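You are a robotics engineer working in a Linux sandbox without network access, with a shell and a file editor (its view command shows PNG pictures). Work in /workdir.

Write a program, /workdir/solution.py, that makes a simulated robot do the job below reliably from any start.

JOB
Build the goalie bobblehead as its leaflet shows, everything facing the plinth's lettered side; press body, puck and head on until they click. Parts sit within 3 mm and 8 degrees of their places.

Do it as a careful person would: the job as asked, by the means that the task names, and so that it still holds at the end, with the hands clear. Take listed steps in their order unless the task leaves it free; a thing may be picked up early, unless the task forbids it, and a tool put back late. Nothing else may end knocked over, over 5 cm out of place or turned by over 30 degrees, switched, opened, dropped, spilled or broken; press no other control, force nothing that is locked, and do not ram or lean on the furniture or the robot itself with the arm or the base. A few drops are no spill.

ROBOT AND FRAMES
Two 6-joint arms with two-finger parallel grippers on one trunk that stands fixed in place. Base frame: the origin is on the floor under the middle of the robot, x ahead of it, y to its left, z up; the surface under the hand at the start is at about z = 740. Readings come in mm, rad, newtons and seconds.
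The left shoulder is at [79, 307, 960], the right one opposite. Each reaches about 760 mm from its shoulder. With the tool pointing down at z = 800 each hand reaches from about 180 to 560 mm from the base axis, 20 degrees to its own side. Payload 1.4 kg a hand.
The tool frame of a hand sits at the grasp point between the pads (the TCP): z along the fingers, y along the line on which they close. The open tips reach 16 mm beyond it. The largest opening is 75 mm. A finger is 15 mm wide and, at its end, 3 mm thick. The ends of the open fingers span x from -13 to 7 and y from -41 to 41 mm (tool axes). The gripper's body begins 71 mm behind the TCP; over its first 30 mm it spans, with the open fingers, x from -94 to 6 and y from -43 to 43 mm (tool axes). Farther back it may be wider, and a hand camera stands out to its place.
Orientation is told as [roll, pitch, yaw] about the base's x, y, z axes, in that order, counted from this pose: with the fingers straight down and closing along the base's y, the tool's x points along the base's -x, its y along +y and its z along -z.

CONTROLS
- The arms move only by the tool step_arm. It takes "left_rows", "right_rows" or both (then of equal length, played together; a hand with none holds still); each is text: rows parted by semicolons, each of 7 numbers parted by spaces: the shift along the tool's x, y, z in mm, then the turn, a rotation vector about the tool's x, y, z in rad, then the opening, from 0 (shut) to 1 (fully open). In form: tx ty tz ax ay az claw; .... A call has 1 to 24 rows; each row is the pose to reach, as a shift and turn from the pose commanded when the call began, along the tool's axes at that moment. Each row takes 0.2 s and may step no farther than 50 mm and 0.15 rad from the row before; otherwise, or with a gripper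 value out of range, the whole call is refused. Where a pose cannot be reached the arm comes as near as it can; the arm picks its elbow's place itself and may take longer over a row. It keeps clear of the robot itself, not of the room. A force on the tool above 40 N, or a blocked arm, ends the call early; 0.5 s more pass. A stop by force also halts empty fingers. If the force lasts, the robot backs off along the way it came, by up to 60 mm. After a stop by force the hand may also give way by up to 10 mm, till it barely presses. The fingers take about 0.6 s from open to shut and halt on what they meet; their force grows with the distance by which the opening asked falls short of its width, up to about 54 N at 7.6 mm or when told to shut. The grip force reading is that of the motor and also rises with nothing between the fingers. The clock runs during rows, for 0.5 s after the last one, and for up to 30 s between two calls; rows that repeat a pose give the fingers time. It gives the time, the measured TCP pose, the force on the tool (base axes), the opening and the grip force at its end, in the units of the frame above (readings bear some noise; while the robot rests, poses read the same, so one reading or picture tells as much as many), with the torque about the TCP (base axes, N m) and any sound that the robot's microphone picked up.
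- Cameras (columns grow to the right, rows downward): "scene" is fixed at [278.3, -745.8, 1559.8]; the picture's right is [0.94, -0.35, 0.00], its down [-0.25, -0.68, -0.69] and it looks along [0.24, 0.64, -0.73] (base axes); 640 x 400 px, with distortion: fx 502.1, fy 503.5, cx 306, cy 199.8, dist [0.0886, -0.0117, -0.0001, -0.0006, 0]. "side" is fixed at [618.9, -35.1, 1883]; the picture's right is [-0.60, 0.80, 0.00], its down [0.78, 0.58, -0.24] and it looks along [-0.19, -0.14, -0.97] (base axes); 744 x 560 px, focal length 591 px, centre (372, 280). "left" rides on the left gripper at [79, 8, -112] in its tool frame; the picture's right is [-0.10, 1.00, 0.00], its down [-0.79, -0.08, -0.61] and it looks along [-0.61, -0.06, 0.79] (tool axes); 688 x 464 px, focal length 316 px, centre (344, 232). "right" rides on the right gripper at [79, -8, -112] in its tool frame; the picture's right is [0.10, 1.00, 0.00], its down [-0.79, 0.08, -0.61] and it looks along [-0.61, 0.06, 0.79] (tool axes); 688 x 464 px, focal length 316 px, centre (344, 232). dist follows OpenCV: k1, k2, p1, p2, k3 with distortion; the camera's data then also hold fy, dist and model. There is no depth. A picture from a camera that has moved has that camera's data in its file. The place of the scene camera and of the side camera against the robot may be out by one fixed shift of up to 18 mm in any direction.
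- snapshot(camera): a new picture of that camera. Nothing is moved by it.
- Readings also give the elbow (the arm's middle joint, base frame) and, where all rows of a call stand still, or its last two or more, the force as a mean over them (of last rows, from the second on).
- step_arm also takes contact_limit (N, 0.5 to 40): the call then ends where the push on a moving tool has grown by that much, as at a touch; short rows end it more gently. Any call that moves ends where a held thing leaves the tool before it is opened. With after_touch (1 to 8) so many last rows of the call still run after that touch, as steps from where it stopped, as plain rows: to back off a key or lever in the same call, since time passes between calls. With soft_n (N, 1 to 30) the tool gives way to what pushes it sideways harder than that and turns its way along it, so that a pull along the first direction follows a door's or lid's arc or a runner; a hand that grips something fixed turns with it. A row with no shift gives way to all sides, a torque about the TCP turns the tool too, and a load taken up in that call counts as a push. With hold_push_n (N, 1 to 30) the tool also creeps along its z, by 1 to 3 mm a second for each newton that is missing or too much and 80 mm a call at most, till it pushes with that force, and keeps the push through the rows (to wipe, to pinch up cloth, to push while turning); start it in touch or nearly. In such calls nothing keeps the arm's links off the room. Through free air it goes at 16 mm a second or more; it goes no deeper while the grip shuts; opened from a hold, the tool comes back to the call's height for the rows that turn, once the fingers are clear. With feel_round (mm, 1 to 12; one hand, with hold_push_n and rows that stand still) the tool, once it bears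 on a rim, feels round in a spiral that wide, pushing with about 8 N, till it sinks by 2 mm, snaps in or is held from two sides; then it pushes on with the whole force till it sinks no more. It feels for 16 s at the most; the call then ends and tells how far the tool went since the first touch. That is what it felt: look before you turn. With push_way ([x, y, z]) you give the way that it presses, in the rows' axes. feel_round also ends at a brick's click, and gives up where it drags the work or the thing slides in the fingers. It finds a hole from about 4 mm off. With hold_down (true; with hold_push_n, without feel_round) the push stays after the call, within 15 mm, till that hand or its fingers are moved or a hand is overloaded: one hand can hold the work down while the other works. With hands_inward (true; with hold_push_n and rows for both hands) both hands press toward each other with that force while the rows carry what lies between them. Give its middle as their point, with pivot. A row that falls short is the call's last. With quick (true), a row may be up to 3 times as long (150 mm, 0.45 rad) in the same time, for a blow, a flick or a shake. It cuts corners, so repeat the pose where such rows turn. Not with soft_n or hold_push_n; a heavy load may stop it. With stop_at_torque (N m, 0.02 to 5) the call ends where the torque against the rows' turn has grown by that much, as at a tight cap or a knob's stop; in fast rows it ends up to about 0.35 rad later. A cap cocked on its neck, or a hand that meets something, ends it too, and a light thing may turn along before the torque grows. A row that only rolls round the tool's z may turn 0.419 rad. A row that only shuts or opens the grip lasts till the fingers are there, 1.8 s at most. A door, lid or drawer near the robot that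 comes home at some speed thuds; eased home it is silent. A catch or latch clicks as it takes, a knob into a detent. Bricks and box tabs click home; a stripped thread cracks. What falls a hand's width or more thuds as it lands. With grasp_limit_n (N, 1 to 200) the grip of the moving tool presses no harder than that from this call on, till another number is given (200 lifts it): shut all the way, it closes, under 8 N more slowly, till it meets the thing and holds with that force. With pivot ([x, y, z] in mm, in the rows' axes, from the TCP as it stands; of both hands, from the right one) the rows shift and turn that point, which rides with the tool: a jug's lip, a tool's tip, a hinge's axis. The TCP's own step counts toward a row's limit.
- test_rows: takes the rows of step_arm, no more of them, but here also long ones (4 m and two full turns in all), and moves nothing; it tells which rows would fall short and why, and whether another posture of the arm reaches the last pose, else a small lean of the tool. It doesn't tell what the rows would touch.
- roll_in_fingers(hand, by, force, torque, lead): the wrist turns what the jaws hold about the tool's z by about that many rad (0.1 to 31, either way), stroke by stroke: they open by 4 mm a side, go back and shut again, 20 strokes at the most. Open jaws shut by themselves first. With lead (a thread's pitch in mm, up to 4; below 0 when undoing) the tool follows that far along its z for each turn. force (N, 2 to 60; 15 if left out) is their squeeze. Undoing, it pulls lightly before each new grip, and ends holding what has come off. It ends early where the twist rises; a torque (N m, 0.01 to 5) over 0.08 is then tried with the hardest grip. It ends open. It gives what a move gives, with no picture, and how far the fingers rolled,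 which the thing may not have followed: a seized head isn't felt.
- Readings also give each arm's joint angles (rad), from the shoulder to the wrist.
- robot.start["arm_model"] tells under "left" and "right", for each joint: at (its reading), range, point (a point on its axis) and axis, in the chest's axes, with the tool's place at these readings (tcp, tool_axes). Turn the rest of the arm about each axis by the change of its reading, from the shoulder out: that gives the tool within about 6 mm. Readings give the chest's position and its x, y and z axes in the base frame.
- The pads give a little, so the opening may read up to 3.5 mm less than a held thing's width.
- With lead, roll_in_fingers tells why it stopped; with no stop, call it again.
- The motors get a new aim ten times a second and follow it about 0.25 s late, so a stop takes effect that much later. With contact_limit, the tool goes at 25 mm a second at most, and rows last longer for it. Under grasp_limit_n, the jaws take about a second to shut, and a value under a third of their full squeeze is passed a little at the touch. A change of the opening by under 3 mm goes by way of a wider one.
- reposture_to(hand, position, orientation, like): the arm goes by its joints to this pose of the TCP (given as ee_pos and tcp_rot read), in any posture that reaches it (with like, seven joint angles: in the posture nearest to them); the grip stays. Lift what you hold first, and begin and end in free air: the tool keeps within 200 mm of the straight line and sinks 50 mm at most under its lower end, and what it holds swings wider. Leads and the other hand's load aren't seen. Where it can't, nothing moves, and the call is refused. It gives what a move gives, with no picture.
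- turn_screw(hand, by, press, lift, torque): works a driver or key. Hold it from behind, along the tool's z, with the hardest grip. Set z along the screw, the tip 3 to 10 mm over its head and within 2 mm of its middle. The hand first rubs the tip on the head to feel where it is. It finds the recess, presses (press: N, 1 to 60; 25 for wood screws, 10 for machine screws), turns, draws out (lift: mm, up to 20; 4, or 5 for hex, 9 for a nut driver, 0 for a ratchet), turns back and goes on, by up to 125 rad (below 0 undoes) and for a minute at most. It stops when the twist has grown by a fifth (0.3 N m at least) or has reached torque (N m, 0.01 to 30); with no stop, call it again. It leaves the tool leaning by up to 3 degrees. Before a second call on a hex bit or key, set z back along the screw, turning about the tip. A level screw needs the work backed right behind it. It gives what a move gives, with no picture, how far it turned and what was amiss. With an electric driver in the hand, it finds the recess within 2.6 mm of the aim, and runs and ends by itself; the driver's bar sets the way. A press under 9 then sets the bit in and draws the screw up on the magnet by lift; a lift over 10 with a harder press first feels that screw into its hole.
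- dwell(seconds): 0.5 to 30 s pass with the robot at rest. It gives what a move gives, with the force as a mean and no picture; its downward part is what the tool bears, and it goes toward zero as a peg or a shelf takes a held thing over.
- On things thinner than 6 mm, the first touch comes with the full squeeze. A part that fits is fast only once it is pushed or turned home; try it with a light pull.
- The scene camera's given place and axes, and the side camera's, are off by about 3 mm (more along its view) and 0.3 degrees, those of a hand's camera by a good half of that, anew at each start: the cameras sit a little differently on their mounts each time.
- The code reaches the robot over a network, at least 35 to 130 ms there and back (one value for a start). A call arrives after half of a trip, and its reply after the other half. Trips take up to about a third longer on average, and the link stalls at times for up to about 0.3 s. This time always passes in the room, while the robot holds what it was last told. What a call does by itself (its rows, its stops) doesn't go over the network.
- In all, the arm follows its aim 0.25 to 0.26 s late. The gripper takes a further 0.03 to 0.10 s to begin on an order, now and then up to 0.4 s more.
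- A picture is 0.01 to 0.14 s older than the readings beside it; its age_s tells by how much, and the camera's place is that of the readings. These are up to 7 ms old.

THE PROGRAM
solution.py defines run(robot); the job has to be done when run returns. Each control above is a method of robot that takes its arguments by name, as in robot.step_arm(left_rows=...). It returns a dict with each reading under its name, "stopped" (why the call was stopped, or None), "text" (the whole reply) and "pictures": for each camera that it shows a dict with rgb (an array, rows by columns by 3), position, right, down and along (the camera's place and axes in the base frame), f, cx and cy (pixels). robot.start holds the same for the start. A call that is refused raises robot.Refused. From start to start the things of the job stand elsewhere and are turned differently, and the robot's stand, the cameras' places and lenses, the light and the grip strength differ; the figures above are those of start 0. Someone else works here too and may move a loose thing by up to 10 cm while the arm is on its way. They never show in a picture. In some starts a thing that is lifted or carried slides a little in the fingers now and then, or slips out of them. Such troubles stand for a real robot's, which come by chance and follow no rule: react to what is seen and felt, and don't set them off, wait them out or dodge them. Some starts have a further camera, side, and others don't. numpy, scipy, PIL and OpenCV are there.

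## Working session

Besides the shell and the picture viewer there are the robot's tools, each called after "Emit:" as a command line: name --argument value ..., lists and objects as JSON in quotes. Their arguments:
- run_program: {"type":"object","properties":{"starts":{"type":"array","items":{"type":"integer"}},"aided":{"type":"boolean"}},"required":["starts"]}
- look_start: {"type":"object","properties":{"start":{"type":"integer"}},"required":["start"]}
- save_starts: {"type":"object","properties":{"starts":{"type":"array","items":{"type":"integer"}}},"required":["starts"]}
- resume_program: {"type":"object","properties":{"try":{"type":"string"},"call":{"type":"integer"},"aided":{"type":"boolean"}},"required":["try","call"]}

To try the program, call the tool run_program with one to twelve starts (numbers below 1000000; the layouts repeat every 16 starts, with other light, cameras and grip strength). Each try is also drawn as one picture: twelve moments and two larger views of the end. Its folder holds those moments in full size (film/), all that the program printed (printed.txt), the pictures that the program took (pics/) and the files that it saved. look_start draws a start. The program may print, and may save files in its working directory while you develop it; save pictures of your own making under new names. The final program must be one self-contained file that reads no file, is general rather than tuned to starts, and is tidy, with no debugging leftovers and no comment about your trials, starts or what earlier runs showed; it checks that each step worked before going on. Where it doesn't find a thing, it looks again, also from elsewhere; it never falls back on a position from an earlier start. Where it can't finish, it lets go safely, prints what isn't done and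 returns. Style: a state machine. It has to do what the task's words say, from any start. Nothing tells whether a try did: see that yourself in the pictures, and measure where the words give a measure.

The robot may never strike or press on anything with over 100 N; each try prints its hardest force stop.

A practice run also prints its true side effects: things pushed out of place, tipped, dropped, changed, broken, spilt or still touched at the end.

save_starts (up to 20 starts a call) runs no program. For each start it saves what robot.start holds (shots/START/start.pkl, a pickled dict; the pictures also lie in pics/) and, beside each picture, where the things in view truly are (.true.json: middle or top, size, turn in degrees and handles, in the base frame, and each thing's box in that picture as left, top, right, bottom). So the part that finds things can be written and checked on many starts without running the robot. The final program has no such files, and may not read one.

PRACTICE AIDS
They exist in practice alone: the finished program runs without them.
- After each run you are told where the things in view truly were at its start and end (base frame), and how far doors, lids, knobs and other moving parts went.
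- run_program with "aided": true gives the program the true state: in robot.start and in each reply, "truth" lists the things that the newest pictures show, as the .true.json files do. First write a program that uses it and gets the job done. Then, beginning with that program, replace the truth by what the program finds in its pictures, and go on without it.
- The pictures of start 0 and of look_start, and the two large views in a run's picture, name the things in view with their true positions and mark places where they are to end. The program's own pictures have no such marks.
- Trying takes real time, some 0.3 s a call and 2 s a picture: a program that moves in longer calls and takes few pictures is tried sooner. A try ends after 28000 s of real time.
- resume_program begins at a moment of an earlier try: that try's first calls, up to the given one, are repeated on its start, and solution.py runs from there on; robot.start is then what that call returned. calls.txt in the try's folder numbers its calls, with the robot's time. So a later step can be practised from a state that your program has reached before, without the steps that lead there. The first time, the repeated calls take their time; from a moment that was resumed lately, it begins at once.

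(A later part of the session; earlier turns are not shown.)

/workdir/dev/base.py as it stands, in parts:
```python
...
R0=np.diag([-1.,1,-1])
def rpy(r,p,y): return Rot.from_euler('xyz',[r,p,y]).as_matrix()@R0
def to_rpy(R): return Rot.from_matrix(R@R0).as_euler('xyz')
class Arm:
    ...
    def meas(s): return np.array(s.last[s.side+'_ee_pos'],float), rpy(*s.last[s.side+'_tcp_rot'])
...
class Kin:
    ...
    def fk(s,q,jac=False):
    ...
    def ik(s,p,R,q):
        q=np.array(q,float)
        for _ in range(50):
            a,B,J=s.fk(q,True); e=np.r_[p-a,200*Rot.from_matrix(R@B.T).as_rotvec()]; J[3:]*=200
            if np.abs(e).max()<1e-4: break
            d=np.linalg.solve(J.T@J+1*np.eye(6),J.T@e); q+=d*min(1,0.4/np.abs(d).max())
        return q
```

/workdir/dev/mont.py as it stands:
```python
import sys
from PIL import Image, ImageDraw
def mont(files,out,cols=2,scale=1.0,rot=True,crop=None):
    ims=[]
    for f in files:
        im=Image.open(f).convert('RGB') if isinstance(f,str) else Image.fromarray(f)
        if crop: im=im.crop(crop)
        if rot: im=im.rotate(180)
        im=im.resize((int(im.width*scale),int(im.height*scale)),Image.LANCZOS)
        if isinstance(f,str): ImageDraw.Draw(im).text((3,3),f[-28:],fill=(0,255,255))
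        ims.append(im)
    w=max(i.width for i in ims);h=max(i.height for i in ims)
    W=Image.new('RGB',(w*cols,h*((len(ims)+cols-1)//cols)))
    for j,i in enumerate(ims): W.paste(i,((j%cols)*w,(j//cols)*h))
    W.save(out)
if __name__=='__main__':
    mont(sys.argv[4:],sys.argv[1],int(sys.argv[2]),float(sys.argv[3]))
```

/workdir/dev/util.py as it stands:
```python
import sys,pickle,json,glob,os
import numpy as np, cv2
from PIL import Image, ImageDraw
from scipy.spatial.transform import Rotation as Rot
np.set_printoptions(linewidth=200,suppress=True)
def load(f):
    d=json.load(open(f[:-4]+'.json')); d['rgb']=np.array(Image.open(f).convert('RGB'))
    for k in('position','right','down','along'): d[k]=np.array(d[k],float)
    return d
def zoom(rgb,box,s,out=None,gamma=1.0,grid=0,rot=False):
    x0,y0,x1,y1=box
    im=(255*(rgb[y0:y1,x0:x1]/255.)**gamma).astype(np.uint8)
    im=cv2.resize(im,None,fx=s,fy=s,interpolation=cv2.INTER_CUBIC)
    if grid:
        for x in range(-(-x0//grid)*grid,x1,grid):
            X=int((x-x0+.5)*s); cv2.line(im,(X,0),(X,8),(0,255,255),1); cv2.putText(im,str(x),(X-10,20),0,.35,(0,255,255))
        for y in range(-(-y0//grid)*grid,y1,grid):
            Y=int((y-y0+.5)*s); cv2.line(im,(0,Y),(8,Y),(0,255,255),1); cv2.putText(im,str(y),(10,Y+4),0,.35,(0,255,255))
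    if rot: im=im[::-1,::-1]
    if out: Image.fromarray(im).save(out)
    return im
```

View /tmp/a.png

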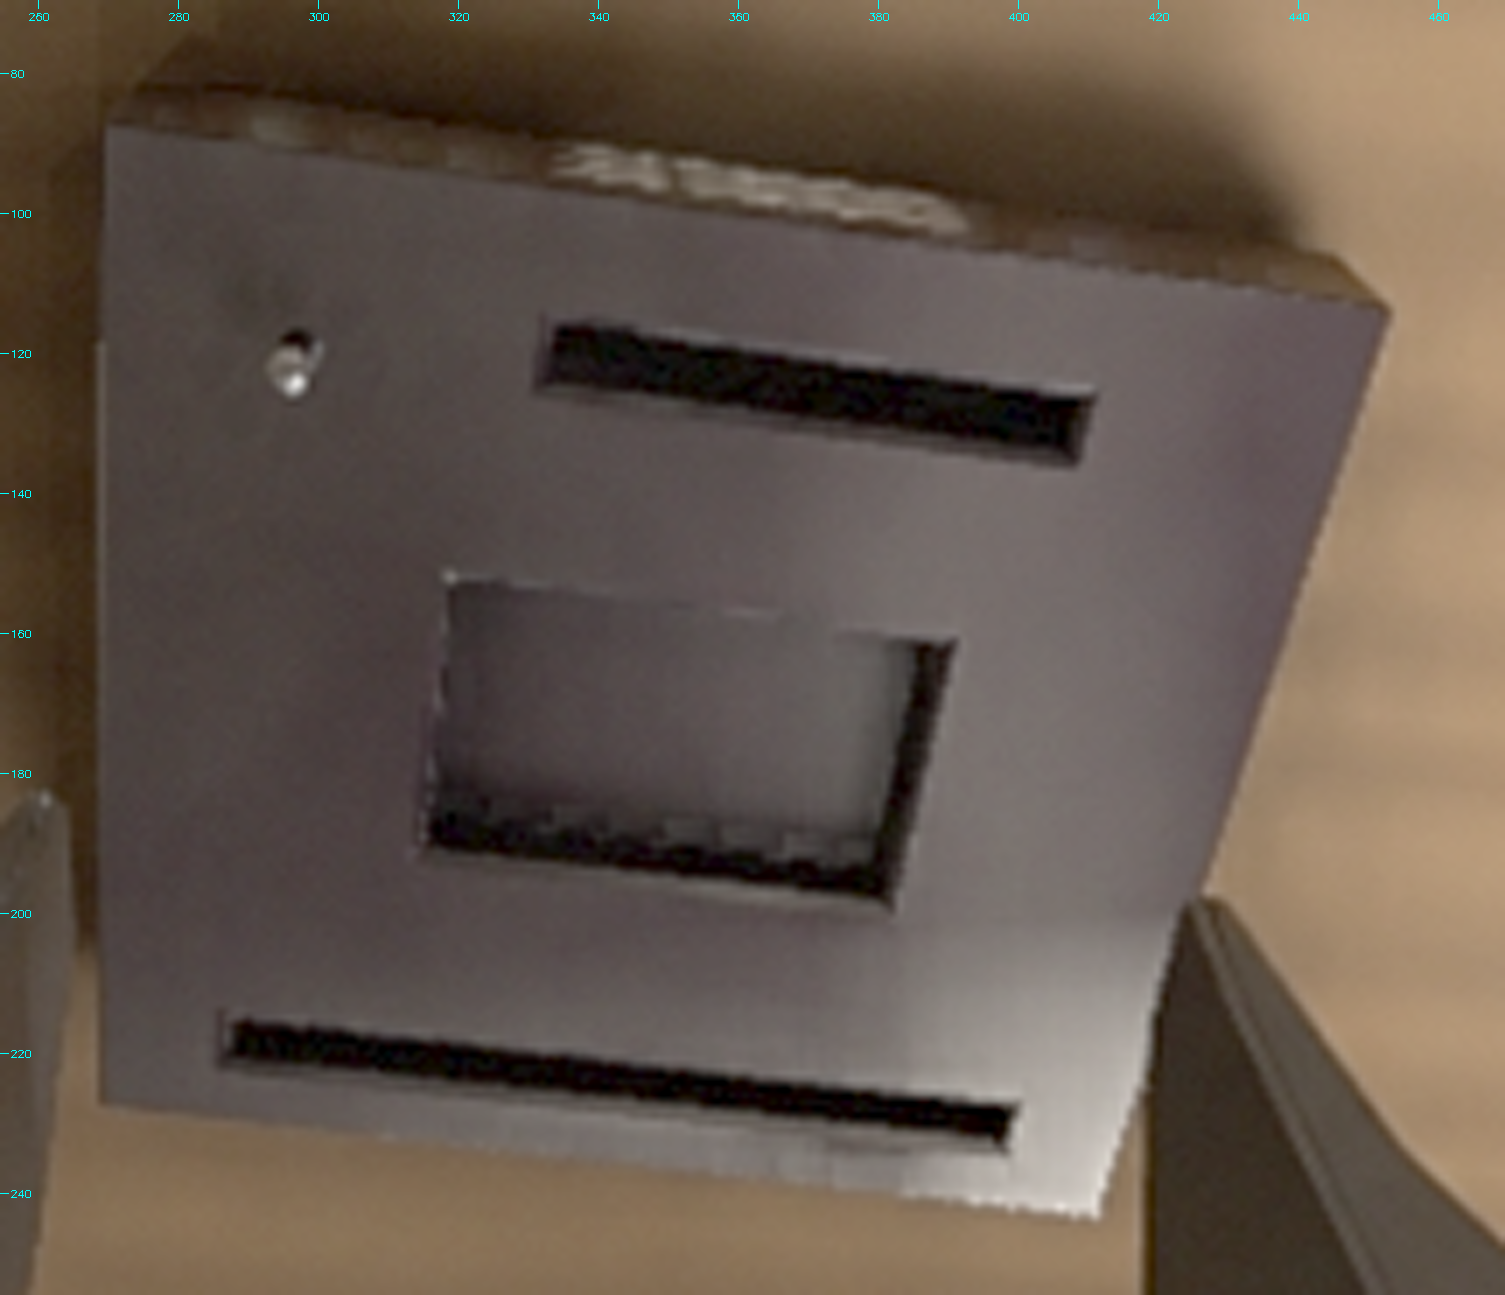

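```bash
cd /workdir; cat > dev/an2.py <<'EOF'
import sys; sys.path.insert(0,'dev')
from util import *
p=load('runs/003_start7/pics/010_right.png')
z=np.array([(106,125),(1391,312),(1100,1218),(100,1104)])/7.+[255,70]-.5
P=np.array([(48,-43,0),(-48,-43,0),(-48,43,0),(48,43,0)],float)
for c in (0,-.5):
  K=np.array([[p['f'],0,p['cx']+c],[0,p['f'],p['cy']+c],[0,0,1]])
  ok,rv,tv=cv2.solvePnP(P,z,K,None)
  print(cv2.projectPoints(P,rv,tv,K,None)[0][:,0]-z)
  R=cv2.Rodrigues(rv)[0]; cam=(-R.T@tv).ravel(); print(cam)
  Rp=Rot.from_euler('z',-90,degrees=True).as_matrix()
  Rc=np.array([p['right'],p['down'],p['along']]).T
  print(Rp@cam+[405,-100,0],p['position'],np.degrees(Rot.from_matrix(Rp@R.T@Rc.T).as_rotvec()))
s=14
xs,ys=np.meshgrid(np.arange(-52*s,52*s)/s,np.arange(47*s,-47*s,-1)/s)
uv=cv2.projectPoints(np.c_[xs.ravel(),ys.ravel(),0*xs.ravel()],rv,tv,K,None)[0].reshape(*xs.shape,2).astype(np.float32)
im=cv2.remap((255*(p['rgb']/255.)**.55).astype(np.uint8),uv[...,0],uv[...,1],cv2.INTER_CUBIC)
for x in range(-50,51,5):
  for y in range(-45,46,5):
    cv2.circle(im,((x+52)*s,(47-y)*s),1,(0,255,255),-1)
    if y==45: cv2.putText(im,str(x),((x+52)*s-8,15),0,.4,(0,255,255))
    if x==-50: cv2.putText(im,str(y),(0,(47-y)*s),0,.4,(0,255,255))
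Image.fromarray(im).save('/tmp/a.png')
for h in (14,16,18,20): print(h,(cv2.projectPoints(np.array([[-48,-43,-h]],float),rv,tv,K,None)[0].ravel()+.5-[255,70])*7)
EOF
python3 dev/an2.py
```

```text
[[-0.11027026 -0.19113526]
 [ 0.02422488  0.03495001]
 [-0.26322179  0.04099644]
 [ 0.36806066  0.1661637 ]]
[ 14.47867434 -78.74745364 172.44466168]
[ 326.25254636 -114.47867434  172.44466168] [ 320.2 -108.   922. ] [-0.04692337  2.90363746  0.51654285]
[[-0.088173   -0.14113986]
 [ 0.04009983 -0.00344871]
 [-0.26371781  0.05336894]
 [ 0.3199849   0.13675887]]
[ 14.45883997 -78.69402846 172.38753768]
[ 326.30597154 -114.45883997  172.38753768] [ 320.2 -108.   922. ] [-0.13483209  2.98456234  0.47612972]
14 [1342.35399106  266.17978345]
16 [1335.87642915  260.11669585]
18 [1329.51640786  254.16362789]
20 [1323.27075663  248.31761191]
```

View /tmp/a.png

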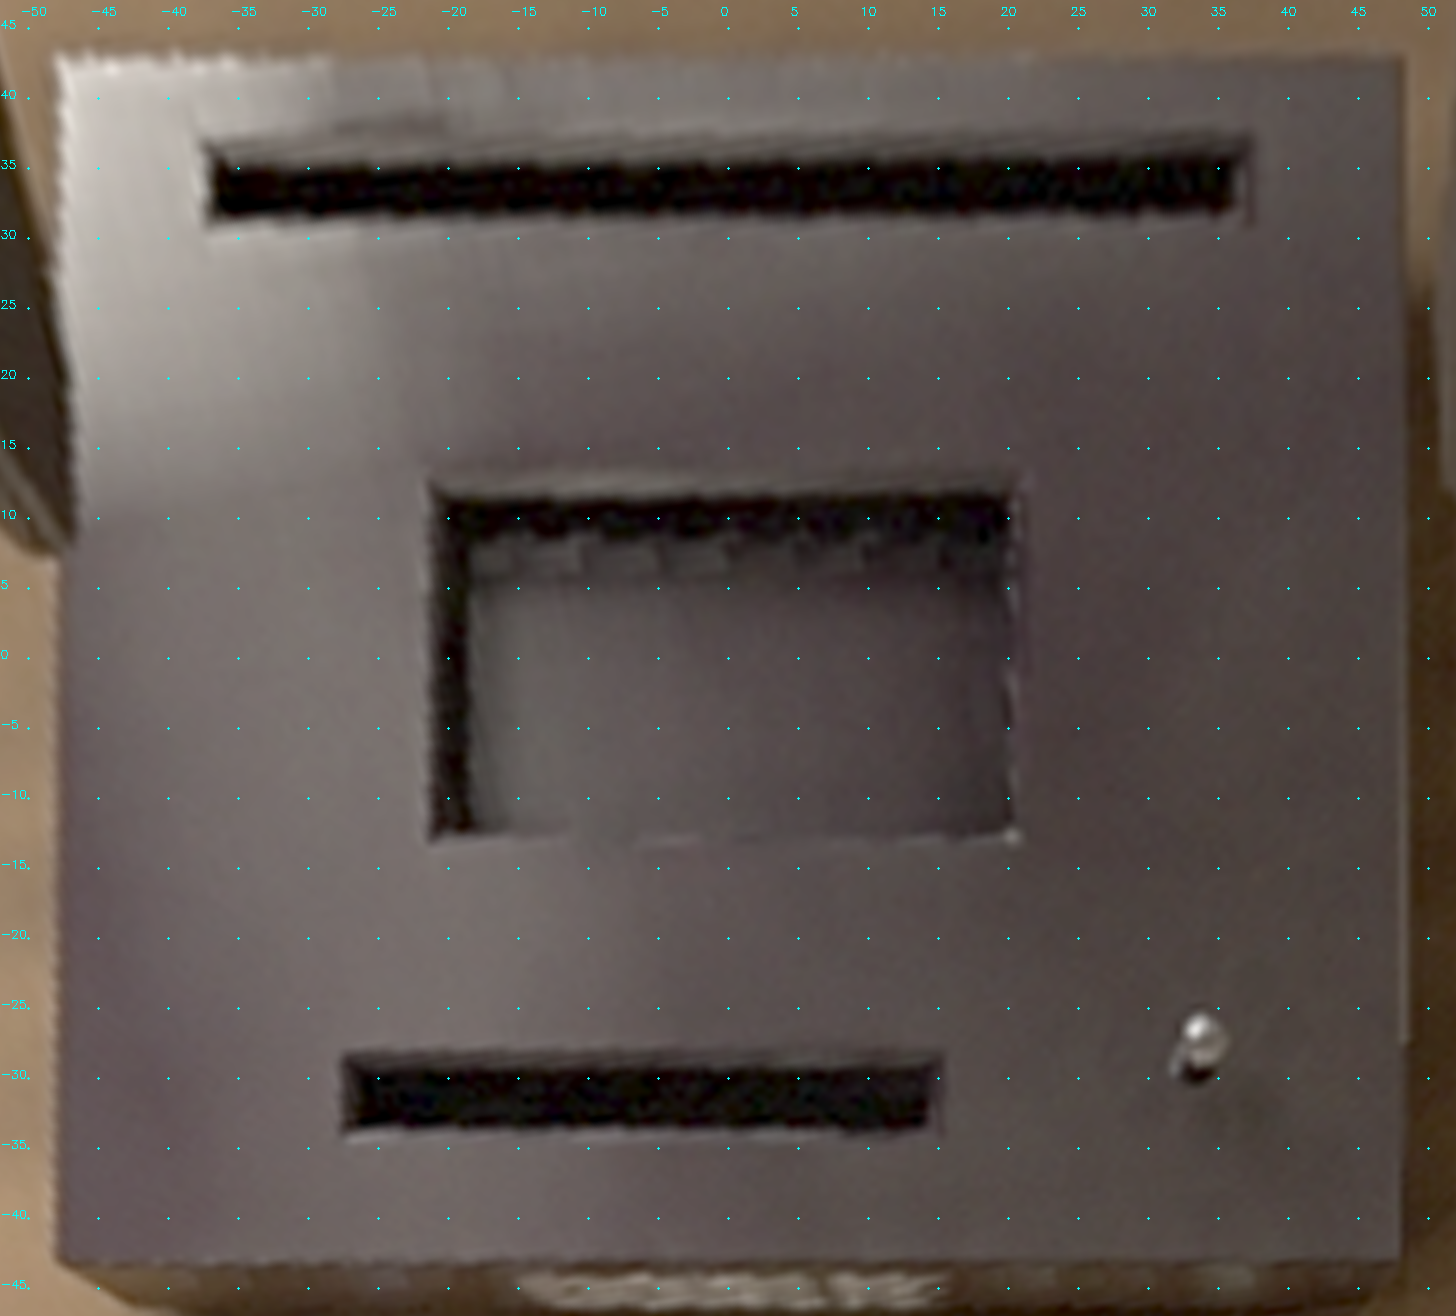

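```bash
cd /workdir; cat >> dev/base.py <<'EOF'
def Rz(a): return Rot.from_euler('z',a,degrees=True).as_matrix()
class JArm(Arm):
    def __init__(s,robot,side):
        super().__init__(robot,side); s.K=Kin(robot.start,side); s.q=s.K.at.copy(); s.p,s.R=s.K.fk(s.q)
        pic=robot.start['pictures'][side]; p,R=s.meas()
        s.cp=R.T@(pic['position']-p); s.cR=R.T@np.array([pic['right'],pic['down'],pic['along']]).T
    def play(s,qs,g=None,**kw):
        g=s.g if g is None else g
        for i in range(0,len(qs),24):
            rows=[]
            for q in qs[i:i+24]:
                p,R=s.K.fk(q); rows.append(' '.join('%.5f'%v for v in [*(s.R.T@(p-s.p)),*Rot.from_matrix(s.R.T@R).as_rotvec(),g]))
            s.last=s.r.step_arm(**{s.side+'_rows':';'.join(rows)},**kw); s.p,s.R,s.q,s.g=p,R,q,g
            if s.last['stopped']: print('STOP',s.last['text']); break
        return s.last
    def qm(s): return s.K.ik(*s.meas(),s.q)
    def goq(s,q,hold=2,step=40,**kw):
        n=1
        while True:
            qs=[s.q+(q-s.q)*i/n for i in range(n+1)]; P=[s.K.fk(x) for x in qs]
            if all(np.linalg.norm(a[0]-b[0])<step and Rot.from_matrix(a[1].T@b[1]).magnitude()<0.14 for a,b in zip(P,P[1:])): break
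            n+=1+n//5
        return s.play(qs[1:]+[q]*hold,**kw)
    def ok(s,p,R):
        for q0 in (s.q,np.array([0,0.5,1.5,1.0,1.57,0])):
            q=s.K.ik(np.array(p,float),R,q0); a,B=s.K.fk(q)
            if np.linalg.norm(a-p)<1 and np.all(q>s.K.rng[:,0]+.03) and np.all(q<s.K.rng[:,1]-.03): return q
    def to(s,p,R,fix=0,**kw):
        q=s.ok(p,R)
        if q is None: print('unreachable',np.round(p),to_rpy(R).round(2)); return None
        d=np.array([.008,.031,.013,.016,.016,.017])
        r=s.goq(q+d*np.clip((q-s.qm())/.02,-1,1),**kw)
        pm,Rm=s.meas(); print(s.side,'t',r['time'],np.round(p),'err',(pm-p).round(1),((s.qm()-q)*1000).round(0),'F',r[s.side+'_contact_force'],'w',r[s.side+'_width'])
        return r
    def viewpose(s,t,az,el,dist,off=20):
        Rc=Rz(az)@Rot.from_euler('y',el-off-52.2,degrees=True).as_matrix()@R0
        d=Rz(az)@np.array([np.cos(np.radians(el)),0,-np.sin(np.radians(el))])
        return np.array(t)-d*dist-Rc@s.cp,Rc
EOF
cat dev/base.py > solution.py; cat >> solution.py <<'EOF'
def run(robot):
    A=JArm(robot,'right'); L=JArm(robot,'left'); log=[]
    def snap(cam,tag):
        pic=robot.snapshot(camera=cam)['pictures'][cam]; log.append(dict(tag=tag,pic=pic,A=A.meas(),L=L.meas()))
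    L.to([300,250,1050],rpy(0,0,0))
    A.to([400,-120,1020],rpy(0,0,0))
    L.to(*L.viewpose([420,-120,1070],-80,10,290,15))
    for yaw in (0,1.57,2.3,-1.2):
        if A.to([400,-120,1020],rpy(0,0,yaw)) is None: continue
        snap('left',('grip',yaw,1))
        if yaw in (0,1.57):
            A.goq(A.q,g=0,hold=5); snap('left',('grip',yaw,0)); snap('right',('shut',))
            A.goq(A.q,g=1,hold=5)
    L.to([300,300,1050],rpy(0,0,0))
    T={t['name']:t for t in robot.start['truth']}
    h=np.array(T['polar bear head']['centre']); b=np.array(T['goalie body']['centre'])+[0,0,10]
    A.to([330,-200,1000],rpy(0,0,0))
    for az,el,d in [(0,88,190),(0,60,150),(60,60,150),(90,40,140),(45,35,140),(0,35,140),(-45,45,140),(-80,45,140)]:
        if A.to(*A.viewpose(h,az,el,d,24)): snap('right',('head',az,el))
    A.to([330,-300,1000],rpy(0,0,0))
    # stiffness on the table
    A.to([340,-450,900],rpy(0,0,0),g=0)
    A.to([340,-450,775],rpy(0,0,0))
    for z in range(765,700,-6):
        r=A.goq(A.K.ik(np.array([340,-450,z]),rpy(0,0,0),A.q),hold=3)
        print(z,A.meas()[0],((A.qm()-A.q)*1000).round(0),r['right_contact_force'],r['right_moment'])
        log.append(dict(tag='press',qc=A.q,qm=A.qm(),r=r))
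        if r['stopped'] or r['right_contact_force'][2]>30: break
    print(r['text'])
    A.to([340,-450,900],rpy(0,0,0))
    pickle.dump((robot.start,log),open('log.pkl','wb'))
EOF
```

```text
(no output)
```

Emit:
run_program --starts '[4]' --aided true

```text
start 4: the program ran to its end; ended at 48 s after 31 calls; force stops 0; side effects: none; picture: runs/005_start4/film.png
truly, at the start (base frame, mm): backdrop board middle [489.0, -525.0, 791.0], turned -58.0 degrees; goalie stick middle [434.0, -438.0, 787.0], turned -58.0 degrees; goalie body middle [484.0, -336.0, 786.0], turned 41.0 degrees; tiny puck middle [529.0, -82.0, 745.0], turned -40.0 degrees; polar bear head middle [325.0, -126.0, 772.0], turned -31.0 degrees; neck spring middle [481.0, -332.0, 855.0], turned to -0.0 degrees (shut 0.0, open 10.0); thumb nut middle [480.0, 250.0, 747.0], turned -90.0 degrees; blue battery middle [480.0, 188.0, 765.0], turned -90.0 degrees; goal light base middle [520.0, 437.0, 769.0], turned -90.0 degrees; thumb nut middle [545.0, 250.0, 747.0], turned -90.0 degrees; slotted rest middle [464.0, -485.0, 748.0], turned -58.0 degrees; blue battery middle [545.0, 188.0, 765.0], turned -90.0 degrees; yellow button cap middle [480.0, 120.0, 749.0], turned -90.0 degrees; bobblehead plinth middle [505.0, -200.0, 752.0], turned -90.0 degrees; small cherry jar middle [-35.0, -572.0, 773.0], turned 180.0 degrees; bulb rest middle [485.0, 635.0, 749.0], turned -90.0 degrees
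truly, at the end (base frame, mm): backdrop board middle [489.0, -525.0, 791.0], turned -58.0 degrees; goalie stick middle [435.0, -438.0, 787.0], turned -58.0 degrees; goalie body middle [484.0, -336.0, 786.0], turned 41.0 degrees; tiny puck middle [529.0, -82.0, 745.0], turned -40.0 degrees; polar bear head middle [325.0, -126.0, 772.0], turned -31.0 degrees; neck spring middle [481.0, -332.0, 855.0], turned to -0.0 degrees (shut 0.0, open 10.0); slotted rest middle [464.0, -485.0, 748.0], turned -58.0 degrees; bobblehead plinth middle [505.0, -200.0, 752.0], turned -90.0 degrees; yellow button cap middle [480.0, 120.0, 749.0], turned -90.0 degrees; small cherry jar middle [-35.0, -572.0, 773.0], turned 180.0 degrees; blue battery middle [480.0, 188.0, 765.0], turned -90.0 degrees; battery cover middle [560.0, 100.0, 758.0], turned -90.0 degrees; blue battery middle [545.0, 188.0, 765.0], turned -90.0 degrees
truly, parts that move: neck spring turns from 0 (shut) to 10 (open) degrees: -0 at the start, -0 to -0 on the way, -0 at the end
] w 74.9
right t 22.9 [ 351. -140.  817.] err [-2.1 -1.9 -4.4] [-0. 14.  0.  3.  1.  2.] F [-2.3, -2.0, 0.4] w 74.9
unreachable [ 338. -152.  817.] [ 0.   -0.54 -1.4 ]
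right t 25.8 [ 330 -300 1000] err [-3.6  0.6  3.1] [  2. -21.  11.   2.   0.   5.] F [-0.4, 0.9, -1.4] w 74.9
right t 28.2 [ 340 -450  900] err [ 0.  -3.2 -4.8] [ -8.  24. -11.   2.   1.  -6.] F [0.3, 0.3, 1.5] w 0.1
right t 30.0 [ 340 -450  775] err [-4.5  0.  -4.9] [-4. 18. -2.  6.  2. -8.] F [-0.2, -0.6, 1.5] w 0.1
765 [ 339.9 -452.6  769.1] [-5. -7. -9. 17.  3. -7.] [0.5, -0.1, 0.0] [0.02, 0.06, 0.02]
759 [ 343.4 -454.1  766.8] [ -6. -18. -12.  15.   1.  -9.] [-1.5, 0.0, 2.3] [-0.01, 0.06, -0.02]
753 [ 344.2 -454.1  761.2] [ -4. -19. -13.  15.   2.  -7.] [-0.4, -0.7, 1.8] [0.0, 0.07, 0.01]
747 [ 343.7 -454.3  755.9] [ -6. -20. -15.  22.   2.  -7.] [2.2, -0.4, 4.5] [0.03, 0.03, 0.01]
741 [ 343.8 -454.1  755.5] [ -5. -36. -17.  39.   2.  -9.] [-0.8, 0.5, 7.4] [0.12, 0.1, -0.01]
735 [ 343.7 -454.1  755. ] [ -5. -51. -18.  56.   2.  -9.] [-1.1, 1.6, 11.6] [0.07, 0.06, 0.01]
729 [ 343.7 -453.9  754.6] [ -4. -68. -18.  73.   2.  -8.] [-2.7, 2.0, 16.6] [0.05, 0.04, -0.01]
723 [ 343.8 -453.8  754.5] [ -2. -85. -19.  91.   6.  -5.] [-2.8, 1.7, 20.0] [0.06, 0.04, 0.02]
717 [ 343.7 -454.1  754.1] [ -2. -97. -26. 116.   8.  -6.] [-3.5, 2.8, 24.7] [0.09, -0.07, 0.01]
711 [ 343.8 -454.   753.7] [  -1. -111.  -29.  137.    8.   -5.] [-5.7, 2.3, 28.0] [0.25, -0.75, 0.14]
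705 [ 342.4 -453.5  751.1] [  -2. -119.  -32.  157.    7.   -5.] [-7.2, 2.0, 30.9] [0.31, -1.09, 0.1]
time: 45.3
left_ee_pos: [387.6, 21.6, 1130.2]
left_tcp_rot: [0.028, -1.005, -1.428]
left_contact_force: [-1.8, 0.6, -2.0]
left_mean force: [-2.45, 0.56, -1.44]
left_moment: [0.07, 0.09, 0.06]
left_width: 74.7
left_grip_force: 0.1
left_joint angles: [0.49, 0.15, 0.0, 1.302, 0.918, 0.843, -0.616]
left_elbow: [113.3, 272.5, 1220.6]
right_ee_pos: [342.4, -453.5, 751.1]
right_tcp_rot: [-0.004, 0.009, 0.003]
right_contact_force: [-7.2, 2.0, 30.9]
right_mean force: [-6.61, 1.71, 31.65]
right_moment: [0.31, -1.09, 0.1]
right_width: 0.1
right_grip_force: 44.8
right_joint angles: [-0.436, 0.663, 0.0, 1.927, 0.559, 1.578, -0.44]
right_elbow: [224.6, -375.6, 1169.1]
right joints allow a turn about the tool's z of: [2.618, -1.571]
chest position: [-0.4, 0.2, 960.1]
chest axes: [[1.0, 0.0, 0.0005], [0.0, 1.0, -0.0005], [-0.0005, 0.0005, 1.0]]
right t 47.7 [ 340 -450  900] err [-1.5  0.9  4.1] [  1. -21.  10.   0.  -1.  -3.] F [-0.9, 1.0, -2.5] w 0.1
```

```bash
cd /workdir; head -24 runs/005_start4/printed.txt; ls runs/005_start4/pics/*.png; python3 dev/mont.py /tmp/a.png 2 1.0 $(ls runs/005_start4/pics/*_left.png | tail -n +2)
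```

```text
unreachable [ 300  250 1050] [0. 0. 0.]
unreachable [ 400 -120 1020] [0. 0. 0.]
left t 3.8 [ 387.   23. 1127.] err [-0.   0.7  0.9] [-1. -3.  1.  0. -1. -5.] F [-3.1, 0.8, -1.2] w 74.7
unreachable [ 400 -120 1020] [0. 0. 0.]
unreachable [ 400 -120 1020] [0.   0.   1.57]
unreachable [ 400 -120 1020] [0.  0.  2.3]
unreachable [ 400 -120 1020] [ 0.   0.  -1.2]
unreachable [ 300  300 1050] [0. 0. 0.]
right t 6.2 [ 330 -200 1000] err [-3.8  3.7 -5.2] [13. 12. 10.  3. -3. 11.] F [-4.3, -1.1, -2.7] w 74.9
right t 8.6 [ 374. -118.  835.] err [-2.6  2.8 -4.1] [ 8. 11.  0. -2. -2. 13.] F [-5.3, -2.7, 0.0] w 74.9
right t 10.5 [ 359. -118.  816.] err [0.2 1.4 2.6] [ 0. -7. -1.  3. -4.  9.] F [2.9, 1.7, -1.5] w 74.9
right t 13.3 [335. -93. 816.] err [-0.1  0.5 -0.9] [-1.  4. -2. -0. -5. -5.] F [3.6, 1.7, 0.1] w 74.9
right t 15.4 [ 317. -102.  819.] err [1.7 0.3 2.6] [  1. -11.   2.  -4.   5.  -2.] F [2.6, 1.8, -0.6] w 74.9
right t 17.9 [ 333. -106.  821.] err [0.4 0.9 3.7] [  3. -13.  -3.  11.   3.   2.] F [3.3, 0.8, -1.4] w 74.9
right t 20.4 [ 345. -118.  821.] err [-3.4 -2.2 -6.6] [ 3. 18.  4. -1.  4.  7.] F [-1.7, -3.6, 1.5] w 74.9
right t 22.9 [ 351. -140.  817.] err [-2.1 -1.9 -4.4] [-0. 14.  0.  3.  1.  2.] F [-2.3, -2.0, 0.4] w 74.9
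unreachable [ 338. -152.  817.] [ 0.   -0.54 -1.4 ]
right t 25.8 [ 330 -300 1000] err [-3.6  0.6  3.1] [  2. -21.  11.   2.   0.   5.] F [-0.4, 0.9, -1.4] w 74.9
right t 28.2 [ 340 -450  900] err [ 0.  -3.2 -4.8] [ -8.  24. -11.   2.   1.  -6.] F [0.3, 0.3, 1.5] w 0.1
right t 30.0 [ 340 -450  775] err [-4.5  0.  -4.9] [-4. 18. -2.  6.  2. -8.] F [-0.2, -0.6, 1.5] w 0.1
765 [ 339.9 -452.6  769.1] [-5. -7. -9. 17.  3. -7.] [0.5, -0.1, 0.0] [0.02, 0.06, 0.02]
759 [ 343.4 -454.1  766.8] [ -6. -18. -12.  15.   1.  -9.] [-1.5, 0.0, 2.3] [-0.01, 0.06, -0.02]
753 [ 344.2 -454.1  761.2] [ -4. -19. -13.  15.   2.  -7.] [-0.4, -0.7, 1.8] [0.0, 0.07, 0.01]
747 [ 343.7 -454.3  755.9] [ -6. -20. -15.  22.   2.  -7.] [2.2, -0.4, 4.5] [0.03, 0.03, 0.01]
runs/005_start4/pics/000_left.png
runs/005_start4/pics/000_right.png
runs/005_start4/pics/000_scene.png
runs/005_start4/pics/000_side.png
runs/005_start4/pics/005_right.png
runs/005_start4/pics/007_right.png
runs/005_start4/pics/010_right.png
runs/005_start4/pics/012_right.png
runs/005_start4/pics/014_right.png
runs/005_start4/pics/017_right.png
runs/005_start4/pics/019_right.pngTraceback (most recent call last):
  File "/workdir/dev/mont.py", line 17, in <module>
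    mont(sys.argv[4:],sys.argv[1],int(sys.argv[2]),float(sys.argv[3]))
    ~~~~^^^^^^^^^^^^^^^^^^^^^^^^^^^^^^^^^^^^^^^^^^^^^^^^^^^^^^^^^^^^^^
  File "/workdir/dev/mont.py", line 12, in mont
    w=max(i.width for i in ims);h=max(i.height for i in ims)
ValueError: max() iterable argument is empty
```

View /tmp/a.png

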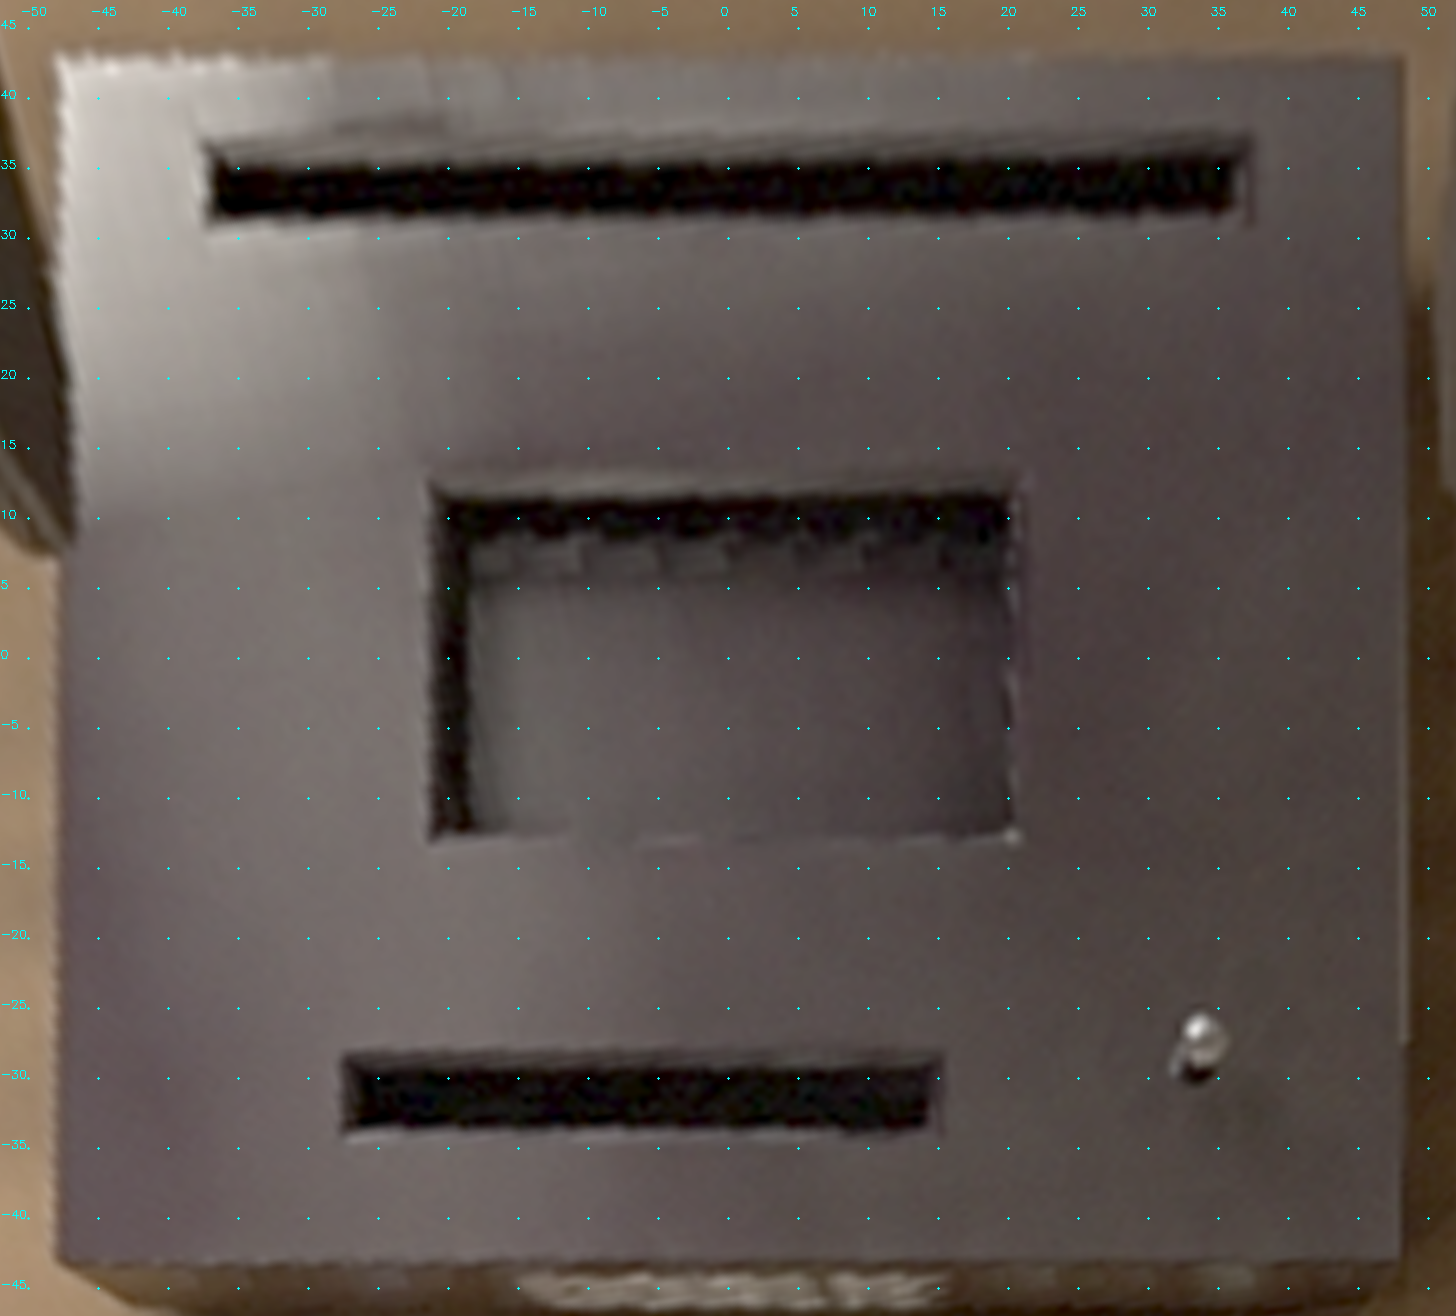

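```bash
cd /workdir; python3 - <<'EOF'
import sys; sys.path.insert(0,'dev')
from util import *; from mont import mont
fs=sorted(glob.glob('runs/005_start4/pics/*_right.png'))[1:]
mont(fs,'/tmp/a.png',4,2.0,True,(240,0,440,220))
from base import *
start,log=pickle.load(open('runs/005_start4/log.pkl','rb'))
K=Kin(start,'right')
def ok(p,R):
    for q0 in (np.array([0,0.5,1.5,1.0,1.57,0]),):
        q=K.ik(np.array(p,float),R,q0); a,B=K.fk(q)
        if np.linalg.norm(a-p)<1 and np.all(q>K.rng[:,0]+.03) and np.all(q<K.rng[:,1]-.03): return q
for yaw,pitch in((0,0),(1.57,0),(0,-.3),(0,-.6)):
  print('yaw',yaw,'pitch',pitch,'r from shoulder axis 150..700')
  for z in (1040,1000,960,930,900,870,840,800,760):
    print(z,''.join('#' if ok([60+r,-300,z],rpy(0,pitch,yaw)) is not None else '.' for r in range(150,760,10)))
for e in log:
    if e['tag']=='press':
        p,R,J=K.fk(e['qm'],True); W=np.r_[np.array(e['r']['right_mean force'])/1000,e['r']['right_moment']]
        print(((e['qm']-e['qc'])*1000).round(0),(J.T@W).round(2))
EOF
```

```text
yaw 0 pitch 0 r from shoulder axis 150..700
1040 .............................................................
1000 ####################.........................................
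960 ##########################...................................
930 ############################.................................
900 ###############################..............................
870 ################################.............................
840 #################################............................
800 ##################################...........................
760 ###################################..........................
yaw 1.57 pitch 0 r from shoulder axis 150..700
1040 .............................................................
1000 ########################.....................................
960 ##############################...............................
930 #################################............................
900 ###################################..........................
870 ####################################.........................
840 #####################################........................
800 ######################################.......................
760 #######################################......................
yaw 0 pitch -0.3 r from shoulder axis 150..700
1040 #############################................................
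1000 #################################............................
960 ####################################.........................
930 ######################################.......................
900 #######################################......................
870 ########################################.....................
840 #########################################....................
800 #########################################....................
760 ##########################################...................
yaw 0 pitch -0.6 r from shoulder axis 150..700
1040 #######################################......................
1000 ##########################################...................
960 ############################################.................
930 #############################################................
900 ##############################################...............
870 ###############################################..............
840 ################################################.............
800 ....#############################################............
760 ......###########################################............
[-5. -7. -9. 17.  3. -7.] [ 0.02 -0.38 -0.24  0.05  0.04 -0.03]
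[ -6. -18. -12.  15.   1.  -9.] [-0.   -0.58 -0.28  0.11  0.06  0.02]
[ -4. -19. -13.  15.   2.  -7.] [ 0.03 -0.53 -0.27  0.1   0.05 -0.01]
[ -6. -20. -15.  22.   2.  -7.] [-0.1  -1.13 -0.72  0.01  0.11 -0.04]
[ -5. -36. -17.  39.   2.  -9.] [-0.05 -2.03 -0.74  0.54  0.09  0.01]
[ -5. -51. -18.  56.   2.  -9.] [ 0.04 -2.98 -0.84  0.9   0.14  0.03]
[ -4. -68. -18.  73.   2.  -8.] [ 0.08 -4.26 -1.11  1.33  0.21  0.08]
[ -2. -85. -19.  91.   6.  -5.] [ 0.02 -5.32 -1.45  1.59  0.32  0.04]
[ -2. -97. -26. 116.   8.  -6.] [ 0.08 -6.59 -1.92  1.81  0.3   0.07]
[  -1. -111.  -29.  137.    8.   -5.] [-0.05 -7.91 -2.12  1.96  0.06 -0.04]
[  -2. -119.  -32.  157.    7.   -5.] [-0.43 -8.97 -2.43  2.06  0.09 -0.03]
```

View /tmp/a.png

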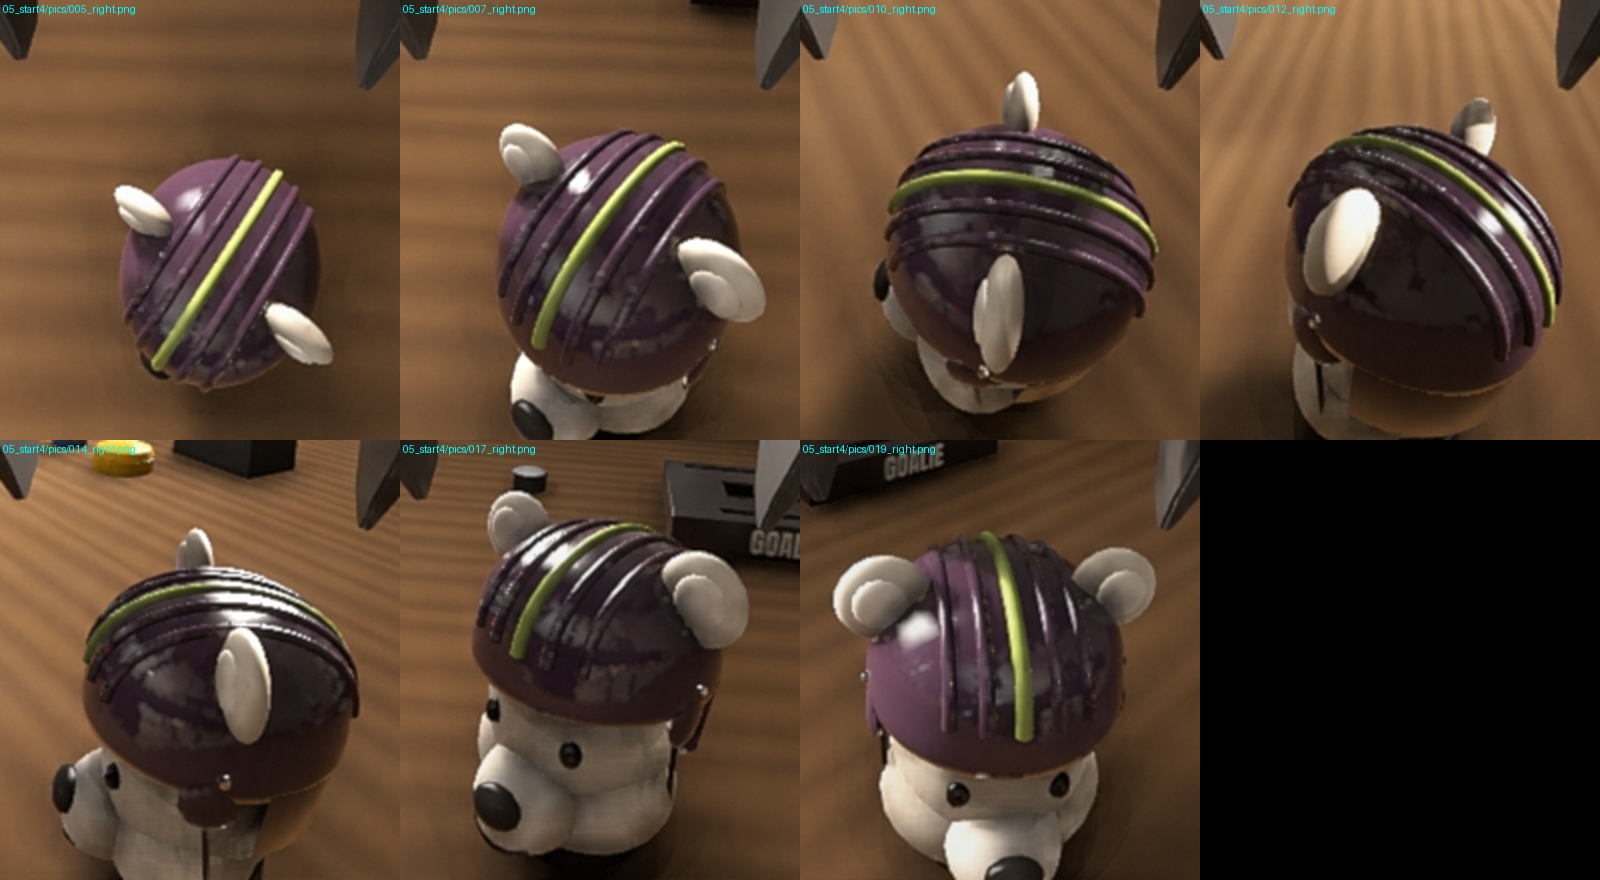

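```bash
cd /workdir; cat dev/base.py > solution.py; cat >> solution.py <<'EOF'
def run(robot):
    A=JArm(robot,'right'); L=JArm(robot,'left'); log=[]
    def snap(cam,tag):
        pic=robot.snapshot(camera=cam)['pictures'][cam]; log.append(dict(tag=tag,pic=pic,A=A.meas(),L=L.meas()))
    T={t['name']:t for t in robot.start['truth']}
    L.to([250,350,980],rpy(0,0,0))
    b=np.array(T['goalie body']['centre'])+[0,0,15]
    if b[0]<350:   # gripper and body views
        A.to([380,-120,960],rpy(0,0,0))
        L.to(*L.viewpose([400,-120,1030],-80,5,330,12))
        for yaw in (0,1.57,2.3,-1.2):
            if A.to([380,-120,960],rpy(0,0,yaw)) is None: continue
            snap('left',('grip',yaw,1))
            if yaw in (0,1.57):
                A.goq(A.q,g=0,hold=5); snap('left',('grip',yaw,0)); snap('right',('shut',))
                A.goq(A.q,g=1,hold=5)
        L.to([250,350,980],rpy(0,0,0))
    A.to([b[0],b[1],980],rpy(0,-.2,0))
    for az,el,d in [(0,80,230),(0,50,200),(45,50,200),(100,40,200),(60,25,190),(20,25,190),(-20,25,190),(-45,35,200),(-70,45,200)]:
        if A.to(*A.viewpose(b,az,el,d,15)): snap('right',('body',az,el))
    A.to([300,-300,980],rpy(0,0,0))
    s=np.array(T['goalie stick']['centre']); d=np.array(T['backdrop board']['centre']); y=T['goalie stick']['yaw']+90
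    for t,n in((s,'stick'),(d,'backdrop')):
        for az,el,dist in [(0,25,190),(0,50,190),(40,40,190),(-40,40,190),(0,80,230)]:
            if A.to(*A.viewpose(t,y+az,el,dist,20)): snap('right',(n,az,el))
    A.to([300,-300,980],rpy(0,0,0))
    pickle.dump((robot.start,log),open('log.pkl','wb'))
EOF
```

```text
(no output)
```

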